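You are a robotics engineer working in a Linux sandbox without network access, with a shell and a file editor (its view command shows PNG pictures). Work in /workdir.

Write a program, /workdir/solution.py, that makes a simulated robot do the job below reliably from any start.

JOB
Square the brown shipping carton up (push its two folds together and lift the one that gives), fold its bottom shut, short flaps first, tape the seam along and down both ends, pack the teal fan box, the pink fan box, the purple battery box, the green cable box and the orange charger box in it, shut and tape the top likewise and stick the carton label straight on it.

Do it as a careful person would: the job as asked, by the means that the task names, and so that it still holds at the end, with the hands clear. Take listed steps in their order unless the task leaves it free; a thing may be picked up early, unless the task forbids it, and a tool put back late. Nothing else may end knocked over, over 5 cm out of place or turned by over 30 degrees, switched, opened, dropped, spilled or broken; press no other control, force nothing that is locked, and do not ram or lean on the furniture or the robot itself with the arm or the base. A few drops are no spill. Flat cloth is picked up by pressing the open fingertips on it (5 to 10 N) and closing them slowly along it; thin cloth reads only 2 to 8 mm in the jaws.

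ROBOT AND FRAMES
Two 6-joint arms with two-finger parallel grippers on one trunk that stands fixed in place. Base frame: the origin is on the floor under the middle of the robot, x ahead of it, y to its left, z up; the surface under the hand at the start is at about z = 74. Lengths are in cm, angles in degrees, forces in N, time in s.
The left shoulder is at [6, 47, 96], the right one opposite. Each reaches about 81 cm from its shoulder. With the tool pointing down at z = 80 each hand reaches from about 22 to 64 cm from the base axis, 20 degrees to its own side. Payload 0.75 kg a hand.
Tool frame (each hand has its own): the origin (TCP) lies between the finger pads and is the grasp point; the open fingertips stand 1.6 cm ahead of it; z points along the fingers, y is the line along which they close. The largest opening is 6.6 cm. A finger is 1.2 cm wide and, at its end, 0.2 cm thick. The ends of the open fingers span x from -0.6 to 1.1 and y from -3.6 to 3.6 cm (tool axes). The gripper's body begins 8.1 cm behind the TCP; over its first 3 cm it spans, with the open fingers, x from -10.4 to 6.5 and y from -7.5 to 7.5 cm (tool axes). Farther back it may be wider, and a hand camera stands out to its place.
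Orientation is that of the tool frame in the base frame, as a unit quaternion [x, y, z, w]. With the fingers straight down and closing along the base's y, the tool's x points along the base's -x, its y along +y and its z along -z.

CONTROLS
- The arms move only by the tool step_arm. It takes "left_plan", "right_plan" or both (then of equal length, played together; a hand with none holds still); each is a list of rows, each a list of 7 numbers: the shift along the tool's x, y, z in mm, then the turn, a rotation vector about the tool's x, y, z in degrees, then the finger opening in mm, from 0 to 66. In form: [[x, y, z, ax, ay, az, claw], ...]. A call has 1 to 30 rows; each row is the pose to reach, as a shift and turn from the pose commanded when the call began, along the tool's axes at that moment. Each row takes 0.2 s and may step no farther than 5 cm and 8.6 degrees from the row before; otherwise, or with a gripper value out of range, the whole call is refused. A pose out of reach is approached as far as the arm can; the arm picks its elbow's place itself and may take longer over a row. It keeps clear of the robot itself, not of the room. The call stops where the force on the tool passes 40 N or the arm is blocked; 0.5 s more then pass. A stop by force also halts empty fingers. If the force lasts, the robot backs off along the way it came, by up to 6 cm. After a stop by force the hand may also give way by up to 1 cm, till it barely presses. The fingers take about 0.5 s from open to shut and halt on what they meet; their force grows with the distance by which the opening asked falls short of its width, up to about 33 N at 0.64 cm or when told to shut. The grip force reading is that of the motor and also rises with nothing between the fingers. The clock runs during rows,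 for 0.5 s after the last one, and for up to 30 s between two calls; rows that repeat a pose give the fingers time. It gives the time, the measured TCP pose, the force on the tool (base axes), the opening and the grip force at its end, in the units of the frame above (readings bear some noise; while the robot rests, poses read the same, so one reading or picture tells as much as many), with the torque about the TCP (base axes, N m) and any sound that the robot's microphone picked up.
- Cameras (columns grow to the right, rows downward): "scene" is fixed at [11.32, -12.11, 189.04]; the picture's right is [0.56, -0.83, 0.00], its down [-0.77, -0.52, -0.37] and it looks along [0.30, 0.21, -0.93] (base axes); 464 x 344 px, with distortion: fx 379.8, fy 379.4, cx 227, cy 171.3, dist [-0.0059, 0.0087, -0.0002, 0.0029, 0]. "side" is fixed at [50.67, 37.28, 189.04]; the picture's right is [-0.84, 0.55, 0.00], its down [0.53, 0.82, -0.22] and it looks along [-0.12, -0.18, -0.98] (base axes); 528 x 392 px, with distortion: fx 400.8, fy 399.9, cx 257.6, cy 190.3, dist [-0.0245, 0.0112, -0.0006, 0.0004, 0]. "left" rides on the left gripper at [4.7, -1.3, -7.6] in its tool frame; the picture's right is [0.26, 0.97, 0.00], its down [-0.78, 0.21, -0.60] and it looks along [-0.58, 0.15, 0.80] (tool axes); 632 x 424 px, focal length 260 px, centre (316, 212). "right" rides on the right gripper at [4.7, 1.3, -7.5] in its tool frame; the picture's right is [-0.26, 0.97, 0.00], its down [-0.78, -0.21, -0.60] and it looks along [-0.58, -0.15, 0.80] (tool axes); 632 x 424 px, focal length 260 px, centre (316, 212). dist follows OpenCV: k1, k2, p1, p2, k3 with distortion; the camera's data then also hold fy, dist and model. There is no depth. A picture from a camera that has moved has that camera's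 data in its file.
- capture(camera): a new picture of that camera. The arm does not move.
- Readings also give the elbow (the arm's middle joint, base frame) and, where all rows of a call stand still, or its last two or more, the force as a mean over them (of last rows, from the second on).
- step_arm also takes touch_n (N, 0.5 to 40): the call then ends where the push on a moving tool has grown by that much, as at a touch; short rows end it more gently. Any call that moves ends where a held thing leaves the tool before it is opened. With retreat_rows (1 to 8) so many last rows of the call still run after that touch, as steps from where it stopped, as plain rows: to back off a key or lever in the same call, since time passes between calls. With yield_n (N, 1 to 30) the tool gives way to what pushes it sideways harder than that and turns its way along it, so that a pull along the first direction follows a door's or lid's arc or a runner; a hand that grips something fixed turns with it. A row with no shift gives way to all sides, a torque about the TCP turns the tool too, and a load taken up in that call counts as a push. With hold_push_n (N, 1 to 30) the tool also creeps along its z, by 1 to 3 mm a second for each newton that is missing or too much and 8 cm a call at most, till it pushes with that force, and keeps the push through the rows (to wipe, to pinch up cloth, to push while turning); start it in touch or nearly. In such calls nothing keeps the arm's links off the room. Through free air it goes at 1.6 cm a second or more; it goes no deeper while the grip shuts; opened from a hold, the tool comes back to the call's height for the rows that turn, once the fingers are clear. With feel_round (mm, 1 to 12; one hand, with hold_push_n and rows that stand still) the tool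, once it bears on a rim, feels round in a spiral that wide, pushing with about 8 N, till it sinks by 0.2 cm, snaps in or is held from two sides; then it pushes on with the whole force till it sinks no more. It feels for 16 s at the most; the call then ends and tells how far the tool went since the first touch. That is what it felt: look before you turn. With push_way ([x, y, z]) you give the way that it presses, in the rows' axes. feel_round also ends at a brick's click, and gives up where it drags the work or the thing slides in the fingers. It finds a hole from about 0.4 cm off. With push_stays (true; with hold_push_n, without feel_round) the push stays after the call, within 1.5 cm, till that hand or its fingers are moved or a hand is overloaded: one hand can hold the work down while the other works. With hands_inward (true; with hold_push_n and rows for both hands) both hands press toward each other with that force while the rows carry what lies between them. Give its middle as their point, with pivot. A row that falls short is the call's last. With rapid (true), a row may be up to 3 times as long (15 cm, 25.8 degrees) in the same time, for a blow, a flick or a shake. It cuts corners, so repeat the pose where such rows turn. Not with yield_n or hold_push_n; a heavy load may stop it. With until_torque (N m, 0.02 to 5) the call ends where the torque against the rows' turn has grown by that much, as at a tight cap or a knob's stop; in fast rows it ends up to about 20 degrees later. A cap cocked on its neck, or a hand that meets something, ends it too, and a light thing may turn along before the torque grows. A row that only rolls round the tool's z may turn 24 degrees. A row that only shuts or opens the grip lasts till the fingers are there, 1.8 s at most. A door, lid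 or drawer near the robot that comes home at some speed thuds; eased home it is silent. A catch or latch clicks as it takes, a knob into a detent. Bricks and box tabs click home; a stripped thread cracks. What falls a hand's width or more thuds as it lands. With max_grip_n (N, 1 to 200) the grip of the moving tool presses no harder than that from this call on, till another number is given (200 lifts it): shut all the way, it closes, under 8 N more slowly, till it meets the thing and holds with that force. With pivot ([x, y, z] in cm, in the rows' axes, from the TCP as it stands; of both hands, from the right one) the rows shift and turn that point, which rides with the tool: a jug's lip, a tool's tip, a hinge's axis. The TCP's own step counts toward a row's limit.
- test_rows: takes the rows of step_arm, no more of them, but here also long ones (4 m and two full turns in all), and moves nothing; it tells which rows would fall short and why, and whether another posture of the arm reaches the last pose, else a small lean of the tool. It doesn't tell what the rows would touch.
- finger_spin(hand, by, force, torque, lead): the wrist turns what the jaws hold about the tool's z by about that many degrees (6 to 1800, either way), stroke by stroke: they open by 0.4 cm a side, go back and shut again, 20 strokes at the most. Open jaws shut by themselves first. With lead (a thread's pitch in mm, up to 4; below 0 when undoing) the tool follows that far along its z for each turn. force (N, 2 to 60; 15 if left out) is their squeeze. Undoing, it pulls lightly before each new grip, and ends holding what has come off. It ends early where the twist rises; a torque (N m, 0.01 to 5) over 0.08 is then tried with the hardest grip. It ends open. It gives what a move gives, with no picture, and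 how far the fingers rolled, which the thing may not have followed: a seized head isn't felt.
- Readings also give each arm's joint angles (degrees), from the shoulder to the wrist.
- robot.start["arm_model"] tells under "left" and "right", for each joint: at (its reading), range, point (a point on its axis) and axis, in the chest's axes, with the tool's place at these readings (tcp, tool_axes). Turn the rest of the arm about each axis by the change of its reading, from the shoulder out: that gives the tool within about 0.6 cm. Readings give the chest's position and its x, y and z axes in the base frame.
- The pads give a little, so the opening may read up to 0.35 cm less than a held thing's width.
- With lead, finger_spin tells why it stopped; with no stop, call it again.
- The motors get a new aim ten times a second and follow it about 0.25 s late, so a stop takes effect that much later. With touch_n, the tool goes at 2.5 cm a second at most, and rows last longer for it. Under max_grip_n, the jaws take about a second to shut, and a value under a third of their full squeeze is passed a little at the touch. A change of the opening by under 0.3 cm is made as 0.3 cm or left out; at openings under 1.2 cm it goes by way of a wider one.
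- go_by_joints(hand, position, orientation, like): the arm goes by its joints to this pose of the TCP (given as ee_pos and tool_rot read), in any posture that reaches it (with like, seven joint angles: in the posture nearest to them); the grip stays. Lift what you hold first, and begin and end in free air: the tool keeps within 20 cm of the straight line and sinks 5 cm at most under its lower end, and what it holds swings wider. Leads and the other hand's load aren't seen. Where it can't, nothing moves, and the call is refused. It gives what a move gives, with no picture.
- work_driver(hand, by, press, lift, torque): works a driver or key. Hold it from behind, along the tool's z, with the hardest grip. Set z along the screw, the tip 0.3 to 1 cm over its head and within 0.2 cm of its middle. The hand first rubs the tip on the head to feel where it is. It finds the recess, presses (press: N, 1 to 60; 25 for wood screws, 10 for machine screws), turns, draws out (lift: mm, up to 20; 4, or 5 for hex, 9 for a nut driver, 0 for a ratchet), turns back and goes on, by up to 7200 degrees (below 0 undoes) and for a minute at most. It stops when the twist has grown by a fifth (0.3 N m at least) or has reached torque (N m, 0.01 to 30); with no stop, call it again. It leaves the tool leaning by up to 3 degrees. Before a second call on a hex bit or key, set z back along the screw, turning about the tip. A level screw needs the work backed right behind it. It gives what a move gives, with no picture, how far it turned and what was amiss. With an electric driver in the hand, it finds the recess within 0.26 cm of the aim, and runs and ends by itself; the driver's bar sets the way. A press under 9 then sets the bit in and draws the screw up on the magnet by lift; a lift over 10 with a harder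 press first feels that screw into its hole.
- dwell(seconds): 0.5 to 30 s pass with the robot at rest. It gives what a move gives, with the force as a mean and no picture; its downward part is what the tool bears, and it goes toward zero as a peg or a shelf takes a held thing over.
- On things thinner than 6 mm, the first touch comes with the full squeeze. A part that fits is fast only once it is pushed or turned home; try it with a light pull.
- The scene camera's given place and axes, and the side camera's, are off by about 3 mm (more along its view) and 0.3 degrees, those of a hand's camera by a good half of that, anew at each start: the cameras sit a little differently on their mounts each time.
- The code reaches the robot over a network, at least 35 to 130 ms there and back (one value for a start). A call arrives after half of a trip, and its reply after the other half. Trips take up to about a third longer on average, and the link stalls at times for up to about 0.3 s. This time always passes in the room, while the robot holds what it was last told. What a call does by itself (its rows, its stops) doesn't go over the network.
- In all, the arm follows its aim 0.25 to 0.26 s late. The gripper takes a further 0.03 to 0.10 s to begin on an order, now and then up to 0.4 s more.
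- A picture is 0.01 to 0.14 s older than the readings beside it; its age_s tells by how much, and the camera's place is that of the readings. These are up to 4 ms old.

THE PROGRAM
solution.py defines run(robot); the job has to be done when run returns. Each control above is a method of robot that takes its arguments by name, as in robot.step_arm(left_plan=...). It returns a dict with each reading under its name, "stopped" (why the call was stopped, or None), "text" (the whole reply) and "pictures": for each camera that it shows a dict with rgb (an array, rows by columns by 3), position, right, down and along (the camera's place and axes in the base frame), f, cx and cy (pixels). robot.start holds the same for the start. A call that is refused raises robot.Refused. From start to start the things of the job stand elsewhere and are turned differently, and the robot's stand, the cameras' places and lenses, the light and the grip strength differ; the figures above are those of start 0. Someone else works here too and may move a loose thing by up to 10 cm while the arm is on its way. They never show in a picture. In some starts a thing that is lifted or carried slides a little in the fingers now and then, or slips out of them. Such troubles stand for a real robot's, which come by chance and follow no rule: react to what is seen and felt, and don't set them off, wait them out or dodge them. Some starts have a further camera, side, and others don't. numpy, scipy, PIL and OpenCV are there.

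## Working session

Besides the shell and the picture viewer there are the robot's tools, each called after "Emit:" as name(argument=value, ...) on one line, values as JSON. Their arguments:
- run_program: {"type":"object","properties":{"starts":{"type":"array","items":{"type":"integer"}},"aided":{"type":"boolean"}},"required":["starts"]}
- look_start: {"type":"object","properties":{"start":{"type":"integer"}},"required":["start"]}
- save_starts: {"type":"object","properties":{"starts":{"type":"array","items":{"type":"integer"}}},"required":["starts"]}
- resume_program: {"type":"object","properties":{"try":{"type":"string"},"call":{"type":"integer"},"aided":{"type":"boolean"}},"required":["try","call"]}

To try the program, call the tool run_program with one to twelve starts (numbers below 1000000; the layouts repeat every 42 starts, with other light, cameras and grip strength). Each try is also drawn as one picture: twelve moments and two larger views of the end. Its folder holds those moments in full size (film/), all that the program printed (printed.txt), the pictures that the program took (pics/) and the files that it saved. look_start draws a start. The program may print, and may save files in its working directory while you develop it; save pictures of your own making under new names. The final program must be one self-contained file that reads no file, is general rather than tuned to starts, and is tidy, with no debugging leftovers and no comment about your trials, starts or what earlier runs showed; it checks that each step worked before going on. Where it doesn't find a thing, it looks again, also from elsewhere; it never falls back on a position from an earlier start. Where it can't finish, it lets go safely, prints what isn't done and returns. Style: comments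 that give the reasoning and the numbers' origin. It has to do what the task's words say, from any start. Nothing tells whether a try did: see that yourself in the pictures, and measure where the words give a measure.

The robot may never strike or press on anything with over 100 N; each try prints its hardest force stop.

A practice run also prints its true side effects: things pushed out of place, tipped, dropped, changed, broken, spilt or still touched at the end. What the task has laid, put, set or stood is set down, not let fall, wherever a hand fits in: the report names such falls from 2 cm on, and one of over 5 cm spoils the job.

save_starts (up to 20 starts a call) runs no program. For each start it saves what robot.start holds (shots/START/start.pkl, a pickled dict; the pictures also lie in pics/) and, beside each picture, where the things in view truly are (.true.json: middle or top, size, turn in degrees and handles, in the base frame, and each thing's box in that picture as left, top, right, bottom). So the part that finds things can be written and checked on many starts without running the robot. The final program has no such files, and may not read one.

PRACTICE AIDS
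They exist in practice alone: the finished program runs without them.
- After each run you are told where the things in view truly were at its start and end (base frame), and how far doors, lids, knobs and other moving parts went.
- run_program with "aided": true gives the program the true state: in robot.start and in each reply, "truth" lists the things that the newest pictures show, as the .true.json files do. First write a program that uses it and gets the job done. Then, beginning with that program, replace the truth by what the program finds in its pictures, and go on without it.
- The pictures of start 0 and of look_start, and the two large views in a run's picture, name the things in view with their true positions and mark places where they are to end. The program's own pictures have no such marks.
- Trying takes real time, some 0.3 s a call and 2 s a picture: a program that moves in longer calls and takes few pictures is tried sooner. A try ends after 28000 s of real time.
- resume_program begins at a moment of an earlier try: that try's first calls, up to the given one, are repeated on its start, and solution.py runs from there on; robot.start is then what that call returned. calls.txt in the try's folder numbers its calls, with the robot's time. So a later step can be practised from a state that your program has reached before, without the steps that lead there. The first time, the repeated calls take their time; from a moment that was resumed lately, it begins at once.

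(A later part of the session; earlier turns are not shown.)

Emit:
run_program(starts=[13,0,17], aided=true)

```text
start 13: the program ran to its end; ended at 196 s after 131 calls; force stops 1, the hardest at 46 N; side effects: none; picture: runs/133_start13/film.png
truly, at the start (base frame, cm): brown shipping carton middle [31.7, 21.4, 74.2], turned -85.0 degrees; teal fan box middle [54.3, 35.9, 77.3], turned 176.0 degrees; brown shipping carton inside top [27.3, 21.0, 83.3], turned -85.0 degrees; pink fan box middle [52.5, 50.7, 77.3], turned -108.0 degrees; purple battery box middle [24.6, 47.3, 75.2], turned 79.0 degrees; green cable box middle [35.6, 38.8, 75.2], turned -166.0 degrees; orange charger box middle [32.9, 48.0, 75.7], turned -128.0 degrees; carton label middle [59.6, -34.6, 81.5], turned -96.0 degrees; brown shipping carton back wall middle [33.1, 3.4, 75.2], turned to 178.0 degrees (shut 90.0, open 0.0); brown shipping carton back bottom flap middle [23.5, 2.7, 75.2], turned to 0.0 degrees (shut 90.0, open 0.0); brown shipping carton right wall middle [33.4, -0.1, 74.5], turned to 2.0 degrees (shut 90.0, open 0.0); brown shipping carton right bottom flap middle [24.2, -0.8, 74.5], turned to -0.0 degrees (shut 90.0, open 0.0); brown shipping carton back top flap middle [42.7, 4.2, 75.2], turned to 0.0 degrees (shut 90.0, open 0.0); brown shipping carton right top flap middle [42.6, 0.7, 74.5], turned to -0.0 degrees (shut 90.0, open 0.0); brown shipping carton front bottom flap middle [22.1, 20.6, 74.2], turned to 0.0 degrees (shut 90.0, open 0.0); brown shipping carton left wall middle [31.4, 24.9, 74.9], turned to 2.0 degrees (shut 90.0, open 0.0)
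truly, at the end (base frame, cm): brown shipping carton middle [32.9, 14.3, 88.1], turned -155.0 degrees; teal fan box middle [54.6, 35.9, 77.3], turned 177.0 degrees; brown shipping carton inside top [36.8, 6.0, 92.6], turned -155.0 degrees; pink fan box middle [52.5, 50.7, 77.3], turned -108.0 degrees; purple battery box middle [24.6, 47.3, 75.2], turned 79.0 degrees; green cable box middle [35.6, 38.8, 75.2], turned -166.0 degrees; orange charger box middle [32.9, 48.0, 75.7], turned -128.0 degrees; carton label middle [59.6, -34.6, 81.5], turned -96.0 degrees; brown shipping carton front bottom flap middle [32.8, 14.4, 97.8], turned to -1.2 degrees (shut 90.0, open 0.0); brown shipping carton right bottom flap middle [26.8, 1.4, 97.4], turned to 5.9 degrees (shut 90.0, open 0.0); brown shipping carton back bottom flap middle [42.9, -1.2, 97.8], turned to -1.3 degrees (shut 90.0, open 0.0); brown shipping carton left bottom flap middle [49.0, 11.8, 97.4], turned to 4.9 degrees (shut 90.0, open 0.0); brown shipping carton right wall middle [26.4, 1.1, 88.1], turned to 97.6 degrees (shut 90.0, open 0.0); brown shipping carton back wall middle [42.9, -1.1, 88.1], turned to 82.4 degrees (shut 90.0, open 0.0); brown shipping carton front top flap middle [32.9, 14.2, 78.5], turned to 0.7 degrees (shut 90.0, open 0.0); brown shipping carton left wall middle [49.3, 12.0, 88.1], turned to 97.6 degrees (shut 90.0, open 0.0)
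truly, parts that move: brown shipping carton back wall turns from 90 (shut) to 0 (open) degrees: 178 at the start, 45 to 178 on the way, 82.4 at the end; brown shipping carton back bottom flap turns from 90 (shut) to 0 (open) degrees: 0 at the start, -14 to 0 on the way, -1.3 at the end; brown shipping carton right wall turns from 90 (shut) to 0 (open) degrees: 2 at the start, 2 to 135 on the way, 97.6 at the end; brown shipping carton right bottom flap turns from 90 (shut) to 0 (open) degrees: -0 at the start, -2.9 to 13.4 on the way, 5.9 at the end; brown shipping carton back top flap turns from 90 (shut) to 0 (open) degrees: 0 at the start, 0 to 1.3 on the way, 0 at the end; brown shipping carton right top flap turns from 90 (shut) to 0 (open) degrees: -0 at the start, -0 to 0.7 on the way, 0.7 at the end; brown shipping carton front bottom flap turns from 90 (shut) to 0 (open) degrees: 0 at the start, -14.7 to 0.2 on the way, -1.2 at the end; brown shipping carton left wall turns from 90 (shut) to 0 (open) degrees: 2 at the start, 2 to 135 on the way, 97.6 at the end

start 0: the program ran to its end; ended at 177 s after 125 calls; force stops 3, the hardest at 46 N; side effects: none; picture: runs/133_start0/film.png
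truly, at the start (base frame, cm): brown shipping carton middle [40.9, 17.8, 74.2], turned -93.0 degrees; teal fan box middle [38.7, 37.8, 77.3], turned -7.0 degrees; brown shipping carton inside top [36.4, 18.0, 83.3], turned -93.0 degrees; pink fan box middle [48.0, 48.9, 77.3], turned 175.0 degrees; purple battery box middle [23.4, 54.9, 75.2], turned -101.0 degrees; green cable box middle [45.5, 59.1, 75.2], turned 5.0 degrees; orange charger box middle [31.3, 58.6, 75.7], turned -82.0 degrees; carton label middle [45.5, -39.3, 81.5], turned -68.0 degrees; brown shipping carton back bottom flap middle [30.4, 0.3, 75.2], turned to 0.0 degrees (shut 90.0, open 0.0); brown shipping carton back wall middle [40.0, -0.2, 75.2], turned to 178.0 degrees (shut 90.0, open 0.0); brown shipping carton front bottom flap middle [31.3, 18.2, 74.2], turned to 0.0 degrees (shut 90.0, open 0.0); brown shipping carton left bottom flap middle [31.8, 21.7, 74.9], turned to 0.0 degrees (shut 90.0, open 0.0); brown shipping carton back top flap middle [49.6, -0.7, 75.2], turned to 0.0 degrees (shut 90.0, open 0.0); brown shipping carton left wall middle [41.1, 21.3, 74.9], turned to 2.0 degrees (shut 90.0, open 0.0); brown shipping carton front top flap middle [50.5, 17.3, 74.2], turned to 0.0 degrees (shut 90.0, open 0.0); red tape gun middle [39.1, -21.9, 76.9], turned 2.0 degrees
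truly, at the end (base frame, cm): brown shipping carton middle [30.6, 20.3, 74.2], turned -89.0 degrees; teal fan box middle [39.2, 38.0, 77.3], turned -8.0 degrees; brown shipping carton inside top [26.1, 20.2, 83.3], turned -89.0 degrees; pink fan box middle [48.0, 48.9, 77.3], turned 175.0 degrees; purple battery box middle [23.4, 54.9, 75.2], turned -101.0 degrees; green cable box middle [45.5, 59.1, 75.2], turned 5.0 degrees; orange charger box middle [31.3, 58.6, 75.7], turned -82.0 degrees; carton label middle [45.5, -39.3, 81.5], turned -68.0 degrees; brown shipping carton left wall middle [30.5, 23.8, 74.9], turned to 2.0 degrees (shut 90.0, open 0.0); brown shipping carton left bottom flap middle [21.3, 23.7, 74.9], turned to -0.7 degrees (shut 90.0, open 0.0); red tape gun middle [39.1, -21.9, 76.9], turned 2.0 degrees; brown shipping carton front bottom flap middle [20.9, 20.2, 74.2], turned to 0.8 degrees (shut 90.0, open 0.0); brown shipping carton left top flap middle [39.8, 23.9, 74.9], turned to 0.2 degrees (shut 90.0, open 0.0); brown shipping carton front top flap middle [40.2, 20.4, 74.2], turned to 0.0 degrees (shut 90.0, open 0.0); brown shipping carton back wall middle [30.8, 2.3, 75.2], turned to 178.0 degrees (shut 90.0, open 0.0); brown shipping carton right top flap middle [40.1, -1.1, 74.5], turned to 0.0 degrees (shut 90.0, open 0.0)
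truly, parts that move: brown shipping carton back bottom flap turns from 90 (shut) to 0 (open) degrees: 0 at the start, 0 to 0.2 on the way, 0.2 at the end; brown shipping carton back wall turns from 90 (shut) to 0 (open) degrees: 178 at the start, 173.4 to 178 on the way, 178 at the end; brown shipping carton front bottom flap turns from 90 (shut) to 0 (open) degrees: 0 at the start, 0 to 0.9 on the way, 0.8 at the end; brown shipping carton left bottom flap turns from 90 (shut) to 0 (open) degrees: 0 at the start, -0.7 to 0 on the way, -0.7 at the end; brown shipping carton back top flap turns from 90 (shut) to 0 (open) degrees: 0 at the start, 0 to 0.3 on the way, 0.3 at the end; brown shipping carton left wall turns from 90 (shut) to 0 (open) degrees: 2 at the start, 2 to 6.6 on the way, 2 at the end; brown shipping carton front top flap turns from 90 (shut) to 0 (open) degrees: 0 at the start, 0 to 0 on the way, 0 at the end; brown shipping carton left top flap turns from 90 (shut) to 0 (open) degrees: 0 at the start, 0 to 0.2 on the way, 0.2 at the end

start 17: the program ran to its end; ended at 186 s after 123 calls; force stops 2, the hardest at 41 N; side effects: none; picture: runs/133_start17/film.png
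truly, at the start (base frame, cm): brown shipping carton middle [36.2, 12.0, 74.2], turned -94.0 degrees; teal fan box middle [48.9, 31.9, 77.3], turned -179.0 degrees; brown shipping carton inside top [31.7, 12.4, 83.3], turned -94.0 degrees; pink fan box middle [51.9, 47.7, 77.3], turned -61.0 degrees; purple battery box middle [27.9, 32.0, 75.2], turned 135.0 degrees; green cable box middle [25.9, 43.4, 75.2], turned -89.0 degrees; orange charger box middle [37.4, 48.0, 75.7], turned -45.0 degrees; carton label middle [58.7, -40.3, 81.5], turned -97.0 degrees; brown shipping carton back bottom flap middle [25.3, -5.2, 75.2], turned to 0.0 degrees (shut 90.0, open 0.0); brown shipping carton back wall middle [34.9, -5.9, 75.2], turned to 178.0 degrees (shut 90.0, open 0.0); brown shipping carton right bottom flap middle [25.4, -8.8, 74.5], turned to -0.0 degrees (shut 90.0, open 0.0); brown shipping carton front bottom flap middle [26.5, 12.7, 74.2], turned to 0.0 degrees (shut 90.0, open 0.0); brown shipping carton left bottom flap middle [27.2, 16.2, 74.9], turned to 0.0 degrees (shut 90.0, open 0.0); brown shipping carton left wall middle [36.4, 15.5, 74.9], turned to 2.0 degrees (shut 90.0, open 0.0); brown shipping carton back top flap middle [44.5, -6.6, 75.2], turned to 0.0 degrees (shut 90.0, open 0.0); brown shipping carton front top flap middle [45.8, 11.3, 74.2], turned to 0.0 degrees (shut 90.0, open 0.0)
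truly, at the end (base frame, cm): brown shipping carton middle [29.2, 8.0, 88.1], turned -141.0 degrees; teal fan box middle [48.9, 31.9, 77.3], turned -179.0 degrees; brown shipping carton inside top [35.0, 0.9, 92.6], turned -141.0 degrees; pink fan box middle [51.9, 47.7, 77.3], turned -61.0 degrees; purple battery box middle [33.9, 34.2, 75.2], turned 134.0 degrees; green cable box middle [25.9, 43.4, 75.2], turned -89.0 degrees; orange charger box middle [37.4, 48.0, 75.7], turned -45.0 degrees; carton label middle [58.7, -40.3, 81.5], turned -97.0 degrees; brown shipping carton right bottom flap middle [25.9, -6.5, 97.4], turned to 1.2 degrees (shut 90.0, open 0.0); brown shipping carton front bottom flap middle [29.0, 8.3, 97.8], turned to -4.3 degrees (shut 90.0, open 0.0); brown shipping carton back bottom flap middle [42.2, -5.1, 97.8], turned to -1.4 degrees (shut 90.0, open 0.0); brown shipping carton right wall middle [25.8, -6.6, 88.1], turned to 95.5 degrees (shut 90.0, open 0.0); brown shipping carton left bottom flap middle [45.4, 9.4, 97.4], turned to 1.4 degrees (shut 90.0, open 0.0); brown shipping carton back wall middle [42.1, -5.0, 88.1], turned to 84.5 degrees (shut 90.0, open 0.0); brown shipping carton left wall middle [45.5, 9.5, 88.1], turned to 95.5 degrees (shut 90.0, open 0.0); brown shipping carton right top flap middle [25.8, -6.5, 78.9], turned to 0.0 degrees (shut 90.0, open 0.0)
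truly, parts that move: brown shipping carton back bottom flap turns from 90 (shut) to 0 (open) degrees: 0 at the start, -13 to 0 on the way, -1.4 at the end; brown shipping carton back wall turns from 90 (shut) to 0 (open) degrees: 178 at the start, 45 to 178 on the way, 84.5 at the end; brown shipping carton right bottom flap turns from 90 (shut) to 0 (open) degrees: -0 at the start, -0.3 to 3.5 on the way, 1.2 at the end; brown shipping carton front bottom flap turns from 90 (shut) to 0 (open) degrees: 0 at the start, -17 to 0.1 on the way, -4.3 at the end; brown shipping carton left bottom flap turns from 90 (shut) to 0 (open) degrees: 0 at the start, -0.5 to 1.5 on the way, 1.4 at the end; brown shipping carton left wall turns from 90 (shut) to 0 (open) degrees: 2 at the start, 2 to 135 on the way, 95.5 at the end; brown shipping carton back top flap turns from 90 (shut) to 0 (open) degrees: 0 at the start, 0 to 2.1 on the way, 0.6 at the end; brown shipping carton front top flap turns from 90 (shut) to 0 (open) degrees: 0 at the start, 0 to 1.1 on the way, 1.1 at the end
```

```bash
cd /workdir; for s in 13 0 17; do echo "--- $s"; cut -c1-330 runs/133_start$s/log.txt; done
```

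```text
--- 13
== 0 finding the things: call 26 t=33 cpu=4 carton 32.6 12.1 5 | carton[59.6 -34.6 81.5]-96/0 lw2 rw2
roomiest [32.6 12.1  5. ] 0 4.2
   ! 33 {'stopped in row 13 (left hand)': 'the force on the tool changed by as much as was asked; the c'} [('29.8 34.8 75.6', '1 -0 1'), ('34.3 -9.4 77.9', '-1 -2 -0')]
   ! 34 {'stopped in row 5 (left hand)': 'the force on the tool changed by as much as was asked; the c'} [('30.3 34.7 75.6', '1 -1 2'), ('34.4 -9.4 77.9', '-2 -1 0')]
level [-0.2 -0.2]
apart 42.79712391914754
apart 40.19937315669308
tube [33.4  5.   3.8 90.2]
== 1 squaring the carton: call 58 t=100 cpu=2 carton 33.4 5.0 4 | C[33.7 5.2 74.2]-84/0 carton[59.6 -34.6 81.5]-96/0
tube [33.4  5.   3.8 90.2]
headstand 91819.05672761766 64491.40571317201
== 2 standing it bottom up: call 71 t=122 cpu=1 carton 37.1 4.2 3 | C[27.9 4.7 88.1]-87/90 bbf-1 carton[59.6 -34.6 81.5]-96/0 fbf-1 lbf-1 lw87 rbf-1 rw87
   ! 76 {'stopped in row 16 (right hand)': 'the force on the tool passed its limit at 46 N (the readings'} [('38.1 14.3 93.6', '-2 4 3'), ('41.7 -5.0 97.4', '0 -1 -2')]
FAILED in 3 call 80 Trouble('the arm was stopped: stopped in row 16 (right hand): the force on the tool passed C[31.1 2.5 88.1]-124/91 bbf-2 bw45 carton[59.6 -34.6 81.5]-96/0 fbf-3 lbf2 ltf-5 lw135 rbf6 rw135 ['<lambda>:1903', 'shut:1406', 'crease_short_flaps:1332', 'move:318']
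While folding the bottom shut, the arm was stopped: stopped in row 16 (right hand): the force on the tool passed its limit at 46 N (the readings are from after the stop); the commanded pose is now the measured one.
creased Place(x=np.float64(37.249845341861786), y=np.float64(1.006980760193348), yaw=np.float64(-34.942620143754176)) Place(x=np.float64(37.38707467420687), y=np.float64(5.810937151507561), yaw=np.float64(-67.55898898097306))
FAILED in 3 call 107 Trouble('a short flap has pushed the carton along instead of folding') C[32.9 14.3 88.1]-155/90 bbf-1 bw82 carton[59.6 -34.6 81.5]-96/0 fbf-1 ftf1 lbf5 lw98 rbf6 rw98 ['<lambda>:1903', 'shut:1410']
While folding the bottom shut, a short flap has pushed the carton along instead of folding.
   ! 120 {'stopped in row 5 (left hand)': 'the arm was blocked (hand on the other arm); the commanded p'} [('44.9 6.3 103.2', '1 -1 -1'), ('39.4 7.8 102.8', '-2 -6 -2')]
FAILED in 3 call 124 Trouble('the arm was stopped: stopped in row 5 (left hand): the arm was blocked (hand on t C[32.9 14.3 88.1]-155/90 bbf-1 bw82 carton[59.6 -34.6 81.5]-96/0 fbf-1 lbf5 lw98 rbf6 rw98 ['<lambda>:1903', 'shut:1405', 'spread_long_flaps:1321', 'move:318']
While folding the bottom shut, the arm was stopped: stopped in row 5 (left hand): the arm was blocked (hand on the other arm); the commanded pose is now the measured one.
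GAVE UP
--- 0
== 0 finding the things: call 26 t=34 cpu=4 carton 40.4 8.5 -3 | C[40.9 17.8 74.2]-93/0 bw178 carton[45.5 -39.3 81.5]-68/0 lw2 rw2
roomiest [29.4  8.5 -1.3] -3 16.6
roomiest [30.   8.7 -0.7] -3 13.0
   ! 42 {'stopped in row 7 (left hand)': 'the force on the tool changed by as much as was asked; the c'} [('26.8 31.9 76.3', '2 -2 -3'), ('26.8 -13.3 77.9', '1 1 -1')]
   ! 43 {'stopped in row 8 (left hand)': 'the force on the tool changed by as much as was asked; the c'} [('26.9 31.9 75.5', '0 1 7'), ('26.8 -13.3 77.9', '0 1 0')]
   ! 44 {'stopped in row 4 (left hand)': 'the force on the tool changed by as much as was asked; the c'} [('27.1 31.8 75.6', '-1 2 8'), ('26.8 -13.3 77.9', '0 0 0')]
   ! 46 {'stopped in row 15 (right hand)': 'the force on the tool changed by as much as was asked; the c'} [('27.3 31.8 75.9', '1 -0 -0'), ('26.6 -13.1 75.7', '-1 -1 0')]
   ! 47 {'stopped in row 4 (right hand)': 'the force on the tool changed by as much as was asked; the c'} [('27.2 31.8 75.9', '-1 -0 0'), ('26.8 -12.8 75.7', '-2 -1 1')]
level [-0.2 -0.3]
apart 42.80733457939633
apart 38.556609925384784
roomiest [30.3  8.1  2.1] -3 7.4
   ! 60 {'stopped in row 12 (left hand)': 'the force on the tool changed by as much as was asked; the c'} [('26.3 31.2 75.6', '-0 0 4'), ('28.2 -13.8 78.0', '1 1 1')]
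   ! 61 {'stopped in row 2 (left hand)': 'the force on the tool changed by as much as was asked; the c'} [('26.3 31.2 75.6', '-1 -1 2'), ('28.2 -13.8 78.0', '0 1 -1')]
   ! 63 {'stopped in row 13 (right hand)': 'the force on the tool changed by as much as was asked; the c'} [('26.3 31.2 75.6', '1 0 0'), ('27.9 -14.2 75.6', '-1 -0 0')]
   ! 64 {'stopped in row 2 (right hand)': 'the force on the tool changed by as much as was asked; the c'} [('26.3 31.2 75.6', '1 -0 -2'), ('27.9 -14.2 75.6', '-0 0 4')]
level [-0.2 -0.3]
   ! 66 {'stopped in row 4 (left hand)': 'the force on the tool passed its limit at 46 N (the readings'} [('26.5 30.9 75.7', '1 -1 1'), ('27.9 -13.2 75.7', '2 2 1')]
FAILED in 1 call 70 Trouble('the arm was stopped: stopped in row 4 (left hand): the force on the tool passed i C[30.0 17.3 74.2]-88/0 bw178 carton[45.5 -39.3 81.5]-68/0 fbf1 lbf-1 lw2 ['square:1122', 'open_flat:1112', 'prise:1051', 'go:1035', 'move:318']
While squaring the carton, the arm was stopped: stopped in row 4 (left hand): the force on the tool passed its limit at 46 N (the readings are from after the stop); the commanded pose is now the measured one.
roomiest [30.3  9.1  2.3] -3 7.4
   ! 84 {'stopped in row 12 (left hand)': 'the force on the tool changed by as much as was asked; the c'} [('26.1 32.3 75.6', '-0 0 4'), ('28.3 -12.8 77.9', '1 1 -0')]
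   ! 85 {'stopped in row 4 (left hand)': 'the force on the tool changed by as much as was asked; the c'} [('26.6 32.0 75.6', '-1 -0 4'), ('28.3 -12.9 77.9', '1 1 0')]
   ! 87 {'stopped in row 13 (right hand)': 'the force on the tool changed by as much as was asked; the c'} [('26.4 32.0 75.7', '0 -0 1'), ('28.2 -13.1 75.7', '0 1 1')]
   ! 88 {'stopped in row 3 (right hand)': 'the force on the tool changed by as much as was asked; the c'} [('26.4 32.0 75.7', '0 1 0'), ('28.2 -13.1 75.7', '1 2 3')]
level [-0.2 -0.3]
   ! 90 {'stopped in row 5 (left hand)': 'the force on the tool passed its limit at 43 N (the readings'} [('26.7 31.8 75.7', '-1 -0 0'), ('28.4 -12.5 75.6', '1 1 6')]
FAILED in 1 call 94 Trouble('the arm was stopped: stopped in row 5 (left hand): the force on the tool passed i C[30.3 18.0 74.2]-88/0 bw178 carton[45.5 -39.3 81.5]-68/0 fbf1 lbf-1 lw2 ['square:1122', 'open_flat:1112', 'prise:1051', 'go:1035', 'move:318']
While squaring the carton, the arm was stopped: stopped in row 5 (left hand): the force on the tool passed its limit at 43 N (the readings are from after the stop); the commanded pose is now the measured one.
roomiest [30.6 10.5  1.6] -3 6.8
   ! 108 {'stopped in row 11 (left hand)': 'the force on the tool changed by as much as was asked; the c'} [('26.6 33.5 75.6', '-1 1 8'), ('28.3 -11.6 77.8', '1 0 0')]
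   ! 109 {'stopped in row 2 (left hand)': 'the force on the tool changed by as much as was asked; the c'} [('26.7 33.5 75.6', '1 -3 2'), ('28.3 -11.6 77.8', '1 1 -1')]
   ! 111 {'stopped in row 13 (right hand)': 'the force on the tool changed by as much as was asked; the c'} [('26.9 33.4 75.8', '1 0 0'), ('28.2 -11.5 75.7', '-0 1 -0')]
   ! 112 {'stopped in row 3 (right hand)': 'the force on the tool changed by as much as was asked; the c'} [('26.9 33.4 75.8', '1 -0 1'), ('28.2 -11.5 75.7', '-1 -1 3')]
level [-0.2 -0.2]
   ! 114 {'stopped in row 4 (left hand)': 'the force on the tool passed its limit at 45 N (the readings'} [('27.2 33.2 75.8', '0 1 1'), ('28.1 -10.8 75.7', '3 6 2')]
FAILED in 1 call 118 Trouble('the arm was stopped: stopped in row 4 (left hand): the force on the tool passed i C[30.5 19.6 74.2]-89/0 bw178 carton[45.5 -39.3 81.5]-68/0 fbf1 lbf-1 lw2 ['square:1122', 'open_flat:1112', 'prise:1051', 'go:1035', 'move:318']
While squaring the carton, the arm was stopped: stopped in row 4 (left hand): the force on the tool passed its limit at 45 N (the readings are from after the stop); the commanded pose is now the measured one.
GAVE UP
--- 17
== 0 finding the things: call 26 t=34 cpu=4 carton 35.5 3.1 -3 | C[36.2 12.0 74.2]-94/0 bw178 carton[58.7 -40.3 81.5]-97/0 lw2 rw2
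roomiest [35.5  3.2 -3. ] -1.5 0.0
   ! 34 {'stopped in row 13 (left hand)': 'the force on the tool changed by as much as was asked; the c'} [('35.1 26.3 75.3', '-2 -1 2'), ('32.8 -19.6 77.5', '1 0 0')]
   ! 35 {'stopped in row 6 (left hand)': 'the force on the tool changed by as much as was asked; the c'} [('35.5 26.3 75.3', '-2 1 4'), ('32.8 -19.6 77.5', '2 1 -0')]
   ! 37 {'stopped in row 15 (right hand)': 'the force on the tool changed by as much as was asked; the c'} [('35.3 25.9 76.0', '-1 0 1'), ('33.1 -19.4 75.6', '1 2 -0')]
   ! 38 {'stopped in row 6 (right hand)': 'the force on the tool changed by as much as was asked; the c'} [('35.3 25.9 76.0', '-1 0 1'), ('32.9 -19.5 75.6', '-1 -1 -0')]
level [0. 0.]
apart 42.91793598616903
apart 40.06548027120447
tube [35.7  3.8 -3.  89.9]
== 1 squaring the carton: call 60 t=102 cpu=2 carton 35.7 3.8 -3 | C[36.1 3.3 74.2]-93/0 carton[58.7 -40.3 81.5]-97/0
tube [35.7  3.8 -3.  89.9]
headstand 86875.29144755735 62871.30005664502
== 2 standing it bottom up: call 73 t=124 cpu=1 carton 34.2 3.6 2 | C[25.4 3.8 88.1]-88/90 bbf-1 carton[58.7 -40.3 81.5]-97/0 lw87 rw87
   ! 78 {'stopped in row 16 (right hand)': 'the force on the tool passed its limit at 41 N (the readings'} [('35.5 12.9 93.9', '-0 0 -2'), ('38.6 -6.5 98.0', '1 1 -0')]
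FAILED in 3 call 82 Trouble('the arm was stopped: stopped in row 16 (right hand): the force on the tool passed C[28.1 2.2 88.1]-128/90 bbf-1 bw45 carton[58.7 -40.3 81.5]-97/0 fbf-2 lbf2 ltf-1 lw135 rbf3 rw135 ['<lambda>:1903', 'shut:1406', 'crease_short_flaps:1332', 'move:318']
While folding the bottom shut, the arm was stopped: stopped in row 16 (right hand): the force on the tool passed its limit at 41 N (the readings are from after the stop); the commanded pose is now the measured one.
FAILED in 3 call 100 Trouble('the left hand does not reach [ 48.  14. 106.]') C[29.2 8.0 88.1]-141/90 bbf-1 btf1 bw84 carton[58.7 -40.3 81.5]-97/0 fbf-4 ftf1 lbf1 lw96 rbf1 rw96 ['<lambda>:1903', 'shut:1406', 'crease_short_flaps:1331', 'move:299', 'joints:216']
While folding the bottom shut, the left hand does not reach [ 48.  14. 106.].
   ! 112 {'stopped in row 11 (left hand)': 'the force on the tool passed its limit at 40 N (the readings'} [('43.3 2.3 106.0', '7 -6 2'), ('32.8 3.6 104.2', '4 9 2')]
FAILED in 3 call 116 Trouble('the arm was stopped: stopped in row 11 (left hand): the force on the tool passed  C[29.2 8.0 88.1]-141/90 bbf-1 bw84 carton[58.7 -40.3 81.5]-97/0 fbf-4 ftf1 lbf1 lw96 rbf1 rw96 ['<lambda>:1903', 'shut:1405', 'spread_long_flaps:1320', 'move:318']
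While folding the bottom shut, the arm was stopped: stopped in row 11 (left hand): the force on the tool passed its limit at 40 N (the readings are from after the stop); the commanded pose is now the measured one.
GAVE UP
```

```bash
cd /workdir; cat src/4_bench.py src/5_carton.py
```

```text
# ---------------------------------------------------------------------------------------------
# The bench: what stands where
# ---------------------------------------------------------------------------------------------

def looking(target, axes, distance):
    """Has the target in the half of the hand camera's picture that the fingers leave free."""
    return Way(target, axes, OPEN, at=vec(4.7, 0, -7.6) + distance * vec(-sin(17), 0, cos(17)))


class Bench:
    """Finds the things and keeps their places."""

    def __init__(self, robot):
        self.arms = Arms(robot)
        self.eyes = Eyes(robot, self.arms)
        self.left, self.right = self.both = self.arms.both
        self.move = self.arms.move
        self.carton = self.angle = self.spot = self.gun = self.label = None
        self.twist = 0.0
        self.boxes = {}
        self.seen = None, []
        self.folded = False  # whether the long flaps that are up have been down once

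    def lookout(self, arm, back=0):
        """High and to the side of the carton, looking at it and hiding little from the fixed cameras."""
        return looking(vec(37, 4, 80), pointing(-70 * arm.side, 62), 47 + back)

    def withdraw(self, *arms):
        away = [arm for arm in arms if np.abs(arm.aim - arm.joints(self.lookout(arm))).max() > 0.1]
        if away:
            self.move({arm: self.lookout(arm) for arm in away}, step=4, turn=8, swing=True)

    def views(self, *arms):
        """From the fixed cameras and these hands; the last ones again if no arm has moved since."""
        if self.seen[0] != (self.arms.calls, arms):
            self.seen = (self.arms.calls, arms), self.eyes.room() + [self.eyes.hand(arm) for arm in arms]
        return list(self.seen[1])

    def sweep(self, arm):
        """Views of this arm's side of the table from above, for what the fixed cameras miss."""
        for x, y in ((33, 40), (50, 36), (42, 20)):
            self.move({arm: looking(vec(x, y * arm.side, TABLE), DOWN, 42)}, step=4, turn=8, swing=True)
            yield self.eyes.hand(arm)

    def seek(self, thing, arm, views, allowed=lambda points: True):
        """The thing's place, if need be after looking from elsewhere."""
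        place = thing.search(views, allowed)
        if place is None:
            views = list(self.sweep(arm))
            place = thing.search(views + self.eyes.room(), allowed)
            self.withdraw(arm)
        if place is None:
            raise Trouble(f"the {thing.name} is nowhere to be seen")
        return place

    def seek_box(self, colour, views):
        """The orange box is nearly the colour of the carton and of the leaflet's drawings; it is not sought there."""
        def allowed(points):
            beside = (np.abs(self.carton.local(points)[..., :2]) > self.footprint).any(-1)
            return (beside & (points[..., 1] > 8) & ((points[..., 0] < self.far) | (points[..., 1] > 28))
                    if colour == "orange" else points[..., 1] > -15)
        return self.seek(BOXES[colour], self.left, views, allowed)

    def seek_gun(self, views):
        return self.seek(GUN, self.right, views, lambda points: points[..., 1] < 5)

    def seek_label(self, views):
        return self.seek(LABEL, self.right, views, lambda points: points[..., 1] < -18)

    def survey(self):
        """Calibrates the arms, lines the fixed cameras up with them on the flat carton, and finds all things."""
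        self.arms.zero(*self.both)
        self.eyes.calibrate()
        self.withdraw(*self.both)
        views = self.views(*self.both)
        rough = self.seek(FLAT_CARTON, self.right, views)
        self.carton, self.footprint = FLAT_CARTON.refine(views[-2:], rough) or rough, (15, 22)
        self.eyes.line_up(views, CARD, placed(self.carton, *FLAT_CARTON.parts))
        self.move({arm: looking(vec(41, 38 * arm.side, TABLE), DOWN, 45) for arm in self.both},
                  step=4, turn=8, swing=True)
        views += [self.eyes.hand(arm) for arm in self.both]
        self.measure_table(views)
        self.gun, self.label = self.seek_gun(views), self.seek_label(views)
        self.boxes = {colour: self.seek_box(colour, views) for colour in BOXES}
        self.withdraw(*self.both)

    def measure_table(self, views):
        """The table's near edge, the wall 5 cm beyond its left end, and the leaflet's foot behind the carton."""
        grid = table_grid(0)
        green = np.max([view.sample(view.mask("table"), grid) for view in views[-2:]], axis=0)
        self.near = grid[np.argmax(green.mean(1) > 0.1), 0, 0]
        self.wall = grid[0, green.mean(0) > 0.1, 1].max(initial=55) + 5
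        steepest = min(views[:len(self.eyes.fixed)], key=lambda view: view.axes[2, 2])
        paper = cv2.blur(steepest.sample(steepest.mask("white"), grid), (9, 3)) > 0.6
        paper &= (grid[..., 0] > 45) & (np.abs(grid[..., 1] - 5) < 20)
        self.far = grid[paper, 0].min(initial=76)

    def gap(self, points):
        """How far each point is from the loose things and the leaflet."""
        blocks = [*gun_blocks(self.gun), feeder_block(self.label),
                  *(Block(place, SIZES[colour]) for colour, place in self.boxes.items())]
        return np.min([self.far - points[..., 0], *(b.gap(points) for b in blocks)], axis=0)

    def roomiest(self, places, points, margin, cost):
        """The cost and the cheapest of these places, where the points keep their margin or come nearest to it."""
        turns = {yaw: points @ rot(Z, yaw).T for yaw in {place.yaw for place in places}}
        lack = np.maximum(margin - self.gap(np.array([turns[p.yaw] + (p.x, p.y, TABLE) for p in places])), 0).max(1)
        costs = 20 * lack + [cost(place) for place in places]
        return costs.min(), places[costs.argmin()]

    def find_carton(self, thing, *arms, spread=(3, 3, 10)):
        """Looks, also with these hands, where the carton was left, then as far around as someone may have moved it."""
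        self.withdraw(*arms)
        for attempt in range(3):
            views = self.views(*arms)
            place = thing.refine(views, self.carton, spread)
            if place is None or place.distance(self.carton) > 3:
                place = thing.refine(views, thing.refine(views, self.carton, (12, 12, 30)) or self.carton, spread)
            if place:
                self.carton = replace(place, yaw=self.carton.yaw + wrap(place.yaw - self.carton.yaw, 180))
                return views
            if arms:
                self.move({arm: self.lookout(arm, 3 + 3 * attempt) for arm in arms}, swing=True)
        raise Trouble("the carton does not look as it should by now")

    def approach(self, arm, thing, place, hover, seek):
        """Hovers over the thing until a look from there finds it right under the hand."""
        for attempt in range(5):
            self.move({arm: hover(place)}, step=4, swing=True)
            self.arms.settle(arm)
            found = thing.refine([self.eyes.hand(arm)], place)
            print('approach', thing.name, *(np.round(list(vars(p).values()), 2) for p in (place, found) if p))
            if found and found.distance(place) < 1.5:
                hover(found)
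                return found
            if found is None:
                self.withdraw(arm)
            place = found or seek(self.views(arm))
        raise Trouble(f"the {thing.name} is not found from near by")


# ---------------------------------------------------------------------------------------------
# Squaring, turning and tumbling the carton
# ---------------------------------------------------------------------------------------------

FLAT_HALF = 21.4  # from the flat carton's middle to a fold


def finger(side):
    """The end of one open finger, in the tool's axes."""
    return vec(0, side * OPEN / 2, 1.6)


class Handler(Bench):

    def make_room(self, margin):
        """Slides the flat carton under two fingertips to where the hands fit in beside its folds."""
        hands = np.array([(x, side * (FLAT_HALF + out), z) for x in (-1.8, 0, 1.8) for side, out, z in (
            (1, 1.4, 0), (1, 3.4, 3), (1, 5.6, 6.4), (1, 8.5, 6.4), (1, 11.3, 6), (-1, 1.4, 0), (-1, 3.6, 5.6))])
        rim = np.array([(x, y, 0.5) for x in np.linspace(-14.2, 14.2, 13) for y in np.linspace(-FLAT_HALF, FLAT_HALF, 19)
                        if abs(x) > 14 or abs(y) > 21])

        def cost(place):
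            effort = 0.3 * place.distance(now) + 0.02 * abs(place.yaw - now.yaw) + (4 + 3 * attempt) * (place != now)
            reach = max(place.x - 45, 0) + max(place.y - 13, 0) + 2 * max(max(self.near + 11, 33) - place.x, 0)
            return effort + reach + 0.5 * max(abs(place.yaw) - 7, 0)

        def tip(arm, place, height, push=0 * Z):
            return arm.reaching(Way(place(0, 13 * arm.side, height), DOWN, 0, push))

        for attempt in range(3):
            now = self.carton
            places = [Place(now.x + dx, now.y + dy, now.yaw * share) for dx in range(-12, 9)
                      for dy in np.arange(-9, 9.1, 0.5) for share in (0, 0.25, 0.5, 0.75, 1)]
            # The hands may also take the folds a little off their middle.
            choices = {aside: self.roomiest(places, np.r_[hands + aside * X, rim], margin, cost)
                       for aside in (0, -1.5, -3, 2)}
            self.aside = min(choices, key=lambda aside: choices[aside][0] + abs(aside))
            goal = choices[self.aside][1]
            print('roomiest', np.round(list(vars(goal).values()), 1), self.aside, round(choices[self.aside][0], 1))
            if goal == now:
                return
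            self.move({arm: tip(arm, now, 12) for arm in self.both}, swing=True)
            self.move({arm: tip(arm, now, 3) for arm in self.both})
            # The table's friction, about half the push, is added along the way.
            drag = {arm: 2.5 * unit(tip(arm, goal, 0).point - tip(arm, now, 0).point) - 5 * Z for arm in self.both}
            self.move({arm: [tip(arm, now, 1, -5 * Z), tip(arm, goal, 1, drag[arm]), tip(arm, goal, 1),
                             tip(arm, goal, 4), tip(arm, goal, 12)] for arm in self.both}, step=1)
            self.carton = goal
            self.find_carton(FLAT_CARTON, *self.both, spread=(6, 6, 15))

    def on_edge(self, floor, angle, push=(0, 0), off=(0, 0)):
        """The open right hand astride the tube's upper edge: one pad beside it, one fingertip on top.

        `floor` is the wall that lies on the table; `push` and `off` are inward and upward.
        """
        tilt = np.interp(angle, (10, 30), (18, 24))
        depth = OPEN * sin(tilt)
        return Way(floor(*upper_edge(-1, angle) + (self.aside, off[0] + depth * sin(tilt), off[1] - depth)),
                   floor.axes @ rot(X, tilt) @ DOWN, OPEN, floor.axes @ vec(0, *push), finger(-1))

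    def at_fold(self, floor, angle, push, off=0.0, height=0.0):
        """The left fingers as a stop at the fold that stays down, leaning clear of the rising wall."""
        return Way(floor(self.aside, LONG - 0.1 + off, self.level[self.left] + height + np.interp(angle, (10, 40), (0, 0.5))),
                   floor.axes @ rot(X, -max(19, angle - 50)) @ DOWN, 0, floor.axes @ vec(0, -push, -push / 8))

    def prise(self, force, ledge):
        """Pushes the folds together and lifts the right one; tells whether the carton gave.

        Flat, it is close to a dead centre: it opens only if the long walls take the push, so the
        left fingers lean until their tip meets the lower layer and the right ones bear on the upper.
        """
        floor = self.carton.moved(0, FLAT_HALF - LONG + BOARD)

        def station(arm, angle, push, off, height):
            if arm is self.left:
                return self.at_fold(floor, angle, push, off, height - 0.25)
            return Way(floor(*upper_edge(-1, angle) + (self.aside, 0.3 - off, self.level[arm] + height - 1.3)),
                       floor.axes @ rot(X, 3 + 0.5 * angle) @ DOWN, 0, floor.axes @ Y * push)

        def go(*stations, **how):
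            self.move({arm: [station(arm, *numbers) for numbers in stations] for arm in self.both}, **how)

        def apart(distance):
            print('apart', np.linalg.norm(self.left.here().point - self.right.here().point))
            return abs(np.linalg.norm(self.left.here().point - self.right.here().point) - distance) < 1.3

        self.level = dict.fromkeys(self.both, 0.0)
        go((2, 0, 1, 12), swing=True)
        go((2, 0, 1, 2))
        self.arms.settle(*self.both)
        for arm in self.both:
            down = station(arm, 2, 0, 1, -1)
            self.level[arm] = self.arms.touch(arm, down, 6, step=0.2) + down.point[2] - TABLE
            self.move({arm: station(arm, 2, 0, 1, 0.3)}, touching=True)
        print('level', np.round(list(self.level.values()), 2))
        if max(self.level.values()) < ledge:  # else a hand has come down on something
            go((2, 0, 1, 0), (2, 2, 0, 0), (2, 8, 0, 0), (2, force, 0, 0), (8, force, 0, 0), step=0.6, hold=2)
            if apart(2 * FLAT_HALF):
                go((12, 18, 0, 0), (17, 14, 0, 0), (25, 10, 0, 0), (45, 6, 0, 0), step=0.8)
                # Opened to 45 degrees, the folds are 2.8 cm closer than those of a carton lifted flat.
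                if apart(2 * FLAT_HALF - 2.8):
                    go((62, 5, 0, 0), (45, 2, 0, 0), (30, 0, 0, 0), (15, 0, 1.3, 0), step=1.5, touching=True)
                    self.move({self.right: self.right.way.shifted(7 * Z)})
                    self.carton = floor
                    return True
                go((25, 6, 0, 0), (2, 6, 0, 0), step=1.5)
        go((2, 0, 1, 0.5), (2, 0, 1, 12), step=1.5)
        return False

    def open_up(self, sagged):
        """Raises the tube against the left fingers, sliding it along to give them room, and holds it."""
        floor = self.carton
        for height, swing in ((9, True), (2, False), (0.1, False)):
            self.move({self.left: self.at_fold(floor, sagged, 0, 0.8, height),
                       self.right: self.on_edge(floor, sagged, off=(-1, height))}, step=2, swing=swing, touching=height < 1)
        slide = np.clip(floor.y - 3, 0, 16.5)
        stations = [(floor.moved(0, np.interp(angle, (max(sagged, 25), 80), (0, -slide))), angle, 5)
                    for angle in np.linspace(sagged, 80, 6)]
        self.move({self.left: [self.at_fold(*station) for station in stations],
                   self.right: [self.on_edge(at, angle, (push, 0), (0, 0.3)) for at, angle, push in stations]},
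                  step=1, turn=4)
        self.carton = stations[-1][0]
        self.move({self.right: self.on_edge(self.carton, 80, (3, -8))})
        aside = self.at_fold(self.carton, 80, 0, 3, 3)
        self.move({self.left: [self.at_fold(self.carton, 80, 0, 1.5, 1.5), aside, aside.shifted(19 * Z)]})

    def overbend(self, start):
        """The left fingertips lean the tube over to the folds' limit of 135 degrees and let the card set.

        Held there for some seconds, it springs back by just the 45 degrees to square.
        """
        def on_top(angle, push=0.0, height=0.0):
            return Way(self.carton(*upper_edge(1, angle) + (0, -5, height)), self.carton.axes @ DOWN, 0, -push * Z)

        self.move({self.left: on_top(start, 0, 4)}, swing=True)
        self.move({self.left: on_top(start, 7)}, step=1)
        if self.right.way.push.any():
            self.move({self.right: [self.on_edge(self.carton, start, off=off) for off in ((-1, 1), (-5, 7))]})
        self.move({self.left: [on_top(a, np.interp(a, (100, 125), (7, 2))) for a in np.linspace(start, 137, 8)]}, step=1)
        self.arms.wait(6)
        self.move({self.left: [*(on_top(a, 2) for a in np.linspace(135, 93, 6)), on_top(93, 0, 1), on_top(93, 0, 6)]}, step=1)

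    def find_tube(self):
        self.withdraw(*self.both)
        views = self.views(*self.both)
        numbers = self.carton.x, self.carton.y, self.carton.yaw, 80
        for spread in ((8, 8, 15, 70), (2, 2, 5, 10)):
            numbers = fit(views, CARD, tube, numbers, spread)
        self.carton, self.angle = Place(*numbers[:3]), numbers[3]
        print('tube', np.round(numbers, 1))
        if abs(self.angle - 90) > 84:  # flat, whose place is its middle
            self.carton, self.angle = self.carton.moved(0, (BOARD - WIDE) * cos(self.angle)), None

    def open_flat(self):
        for margin, force, ledge in ((0.8, 22, 0.25), (1.5, 26, 0.45), (2.2, 28, 0.6)):
            self.find_carton(FLAT_CARTON, *self.both)
            self.make_room(margin)
            if self.prise(force, ledge):
                self.angle = 11
                return
        raise Trouble("the flat carton does not open")

    def square(self):
        for _ in range(5):
            if self.angle is not None:
                self.find_tube()
            if self.angle is None:
                self.open_flat()
            if abs(self.angle - 90) < 9:
                return
            if self.angle < 65:
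                self.open_up(self.angle)
            self.overbend(80 if self.angle < 65 else self.angle)
        raise Trouble("the carton does not stay square")

    def on_flap_edge(self, arm, place, foot, pitch, height, claw, back=0.0, angle=90):
        """A hand at the short flap that faces the robot while the carton lies; at a pitch of 90 it stands.

        `foot` is how far the carton reaches from its walls' middle to the end that it will stand on.
        The hands are nearly level and high on the flaps: so they pass over the robot's base plate
        at first, and are still within reach at the end.
        """
        frame, skew = place.axes @ rot(Y, pitch), rot(X, angle - 90)
        middle = place(0, 0, WIDE * cos(pitch) + foot * sin(pitch) + height)
        point = vec(2.6 - WALL / 2 - FLAP - back, arm.side * (LONG - BOARD / 2), -WIDE) + skew @ Z * (WIDE + 6.9)
        return Way(middle + frame @ point, frame @ skew @ pointing(0, self.dip + 2 * back), claw, at=TCP)

    def choose_dip(self):
        """The flattest grip on the lying carton's flaps at which the hands' cameras clear the base plate."""
        for self.dip in range(3, 16, 2):
            ways = {arm: self.on_flap_edge(arm, self.carton, 0, 0, -0.3, 0, 0, self.angle) for arm in self.both}
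            if all(clearance(*arm.forward(arm.asked(way)), BASE) > 0.3 for arm, way in ways.items()):
                return

    def choose_spot(self, nearest, foot):
        """Where the standing carton is worked on: well on the table, in reach and with room to turn it."""
        def cost(place):
            beyond = any(arm.solve(self.on_flap_edge(arm, place, foot, 90, 0.5, 0), spare=2) is None for arm in self.both)
            return 0.3 * abs(place.y - 4) + 0.4 * place.x + 6 * max(self.near + 10.2 - place.x, 0) + 100 * beyond

        places = [Place(x, y) for x in np.arange(nearest, 45, 0.5) for y in np.arange(-4, 14, 0.5)]
        _, self.spot = self.roomiest(places, np.r_[disc(16.2, (0, 0, 0.5)), disc(17.5, (0, 0, 6))], 0.5, cost)

    def stand_up(self, foot):
        """Pinches the short flaps of the lying carton and stands it on the spot."""
        start = self.carton

        def go(*stations, **how):
            self.move({arm: [self.on_flap_edge(arm, place, foot, *rest) for place, *rest in stations]
                       for arm in self.both}, **how)

        go((start, 0, 8, 5, 6, self.angle), swing=True)
        go((start, 0, 0, 5, 6, self.angle))
        go((start, 0, 0, 5, 0, self.angle), step=1.5)
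        self.arms.grip(0, *self.both)
        if not all(0.1 < arm.opening < 0.5 for arm in self.both):
            raise Trouble("the fingers missed the carton's flaps")
        go(*((start.toward(self.spot, pitch / 90), pitch, np.interp(pitch, (75, 90), (1.5, 0.4)), 0)
             for pitch in range(0, 91, 10)), step=2, turn=6)
        go((self.spot, 90, -0.3, 0), step=0.4, hold=2, touching=True)
        self.arms.grip(4, *self.both)
        self.move({arm: [replace(arm.way.shifted(vec(-4, 0, 0.5)), axes=pointing(0, 80)),
                         replace(arm.way.shifted(vec(-6, 0, 6)), axes=pointing(0, 65))] for arm in self.both}, step=2)
        self.carton, self.angle = self.spot, 90

    def stands_on_head(self):
        """Whether the standing carton's outline fits better than the lying one's; updates the place."""
        self.withdraw(*self.both)
        views, standing = self.views(*self.both), HEADSTAND.refine(self.views(*self.both), self.spot, (6, 6, 15))
        if standing is None:
            return False
        lying = tube(*fit(views, CARD, tube, (self.carton.x, self.carton.y, self.carton.yaw, 90), (8, 6, 15, 10)))
        print('headstand', cover(views, CARD, placed(standing, *HEADSTAND.parts)), cover(views, CARD, lying))
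        if cover(views, CARD, placed(standing, *HEADSTAND.parts)) < cover(views, CARD, lying):
            return False
        self.carton = standing
        return True

    def stand_on_head(self):
        if self.spot and self.stands_on_head():
            return
        self.square()
        self.choose_dip()
        self.choose_spot(34, WALL / 2 + FLAP)
        self.stand_up(WALL / 2 + FLAP)
        if not self.stands_on_head():
            raise Trouble("the carton does not stand")

    def lay_over(self):
        """Tips the carton, taped end away from the robot, onto its side; its end walls now bear a squeeze.

        The hands hold it toward its near side, so that they end above the things beside it.
        """
        start, goal = self.carton, self.spot.moved(1)

        def station(arm, pitch, height, out=0.0, push=0.0):
            place = start.toward(goal, min(pitch / 40, 1))
            frame, outward = place.axes @ rot(Y, pitch), place.axes @ Y * arm.side
            middle = place(0, 0, (WALL / 2 + FLAP) * cos(pitch) + WIDE * sin(pitch) + height)
            return Way(middle + frame @ vec(-5, 0, -1) + outward * (LONG + out),
                       place.axes @ rot(X, 6 * arm.side) @ rot(Y, 0.95 * pitch + 18) @ pointing(-90 * arm.side, 0),
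                       OPEN, -push * outward, vec(0, 0, 1.6))

        def go(*stations, **how):
            self.move({arm: [station(arm, *numbers) for numbers in stations] for arm in self.both}, **how)

        go((0, 8, 4), swing=True)
        go((0, 0, 3))
        go((0, 0, 0), (0, 0, 0, 18), step=0.8, hold=1)
        go((0, 3, 0, 18), step=1.2)
        go(*((pitch, 3, 0, 18) for pitch in range(10, 91, 20)), step=2)
        go((90, 0, 0, 18), step=0.8, hold=1)
        go((90, 0, 0.5), (90, 0, 3), step=1.2)
        go((90, 15, 6))
        self.carton = goal.moved(-FLAP / 2)

    def taped_side(self):
        """Where the taped bottom is, as the tape on the right end wall shows it. All ways have the same outline."""
        view = self.find_carton(OPEN_CARTON, *self.both, spread=(5, 3, 10))[-1]
        patch = np.array([[(x, -LONG, z) for x in (-1, 0, 1)] for z in (5.5, 6.5, 7.5)])
        tans = {side: view.sample(view.tan, self.carton(0, 0, WIDE) + patch @ (self.carton.axes @ rot(Y, pitch)).T).mean()
                for side, pitch in (("up", 0), ("far", 90), ("down", 180))}
        print('side', tans)
        return max(tans, key=tans.get)

    def turn_upright(self):
        self.dip = 3
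        self.choose_spot(38.5, WALL / 2 + BOARD)
        if self.taped_side() == "up":
            self.lay_over()
        if self.taped_side() == "far":
            self.carton = self.carton.moved((FLAP - BOARD) / 2)
            self.choose_dip()
            self.stand_up(WALL / 2 + BOARD)
        if self.taped_side() != "down":
            raise Trouble("the carton does not stand on its bottom")

    def twist_to(self, goal, top, wall):
        """Turns the shut carton between open fingertips, the left ones on the wall that faces `wall`.

        They slide on the card, so only their push turns it; packed, it needs them toward opposite corners.
        """
        start = self.carton
        squeeze, aside, dip = (12, 0, 58) if self.boxes else (15, 2.5 * np.clip((goal.yaw - start.yaw) / 20, -1, 1), 65)

        def on_wall(arm, place, out, height=0.0, push=0.0):
            azimuth = place.yaw + wall + (0 if arm is self.left else 180)
            normal, along, _ = rot(Z, azimuth).T
            point = place(0, 0, top - 2.5 + height) + normal * ((LONG if wall % 180 else WIDE) + out) - along * aside
            return arm.reaching(Way(point, pointing(azimuth + 180, dip), OPEN, -push * normal))

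        def go(*stations, **how):
            self.move({arm: [on_wall(arm, *station) for station in stations] for arm in self.both}, **how)

        go((start, 2, 7), swing=True)
        go((start, 2.5, 4.5), (start, 2))
        self.carton = start.toward(goal, 0.5)
        # It is slid to the spot first, as its corners need the room there.
        go((start, 0, 0, squeeze), *((replace(goal, yaw=yaw), 0, 0, squeeze) for yaw in np.linspace(start.yaw, goal.yaw, 10)),
           step=1.3)
        self.carton = goal
        go((goal, 1.2), (goal, 2, 4), (goal, 2, 7))

    def turn_round(self, top):
        """By 180 degrees, so that the other end faces the right hand, in strokes as long as the wrists allow."""
        for _ in range(7):
            self.find_carton(carton(top), *self.both, spread=(4, 4, 45))
            if abs(self.carton.yaw - 180) < 8 and self.carton.distance(self.spot) < 5:
                self.carton = self.carton.moved(yaw=-180)
                return
            wall = 90 * np.ceil((35 - self.carton.yaw) / 90)
            self.twist_to(replace(self.spot, yaw=min(135 - wall, 180)), top, wall)
        raise Trouble("the carton does not turn")
```

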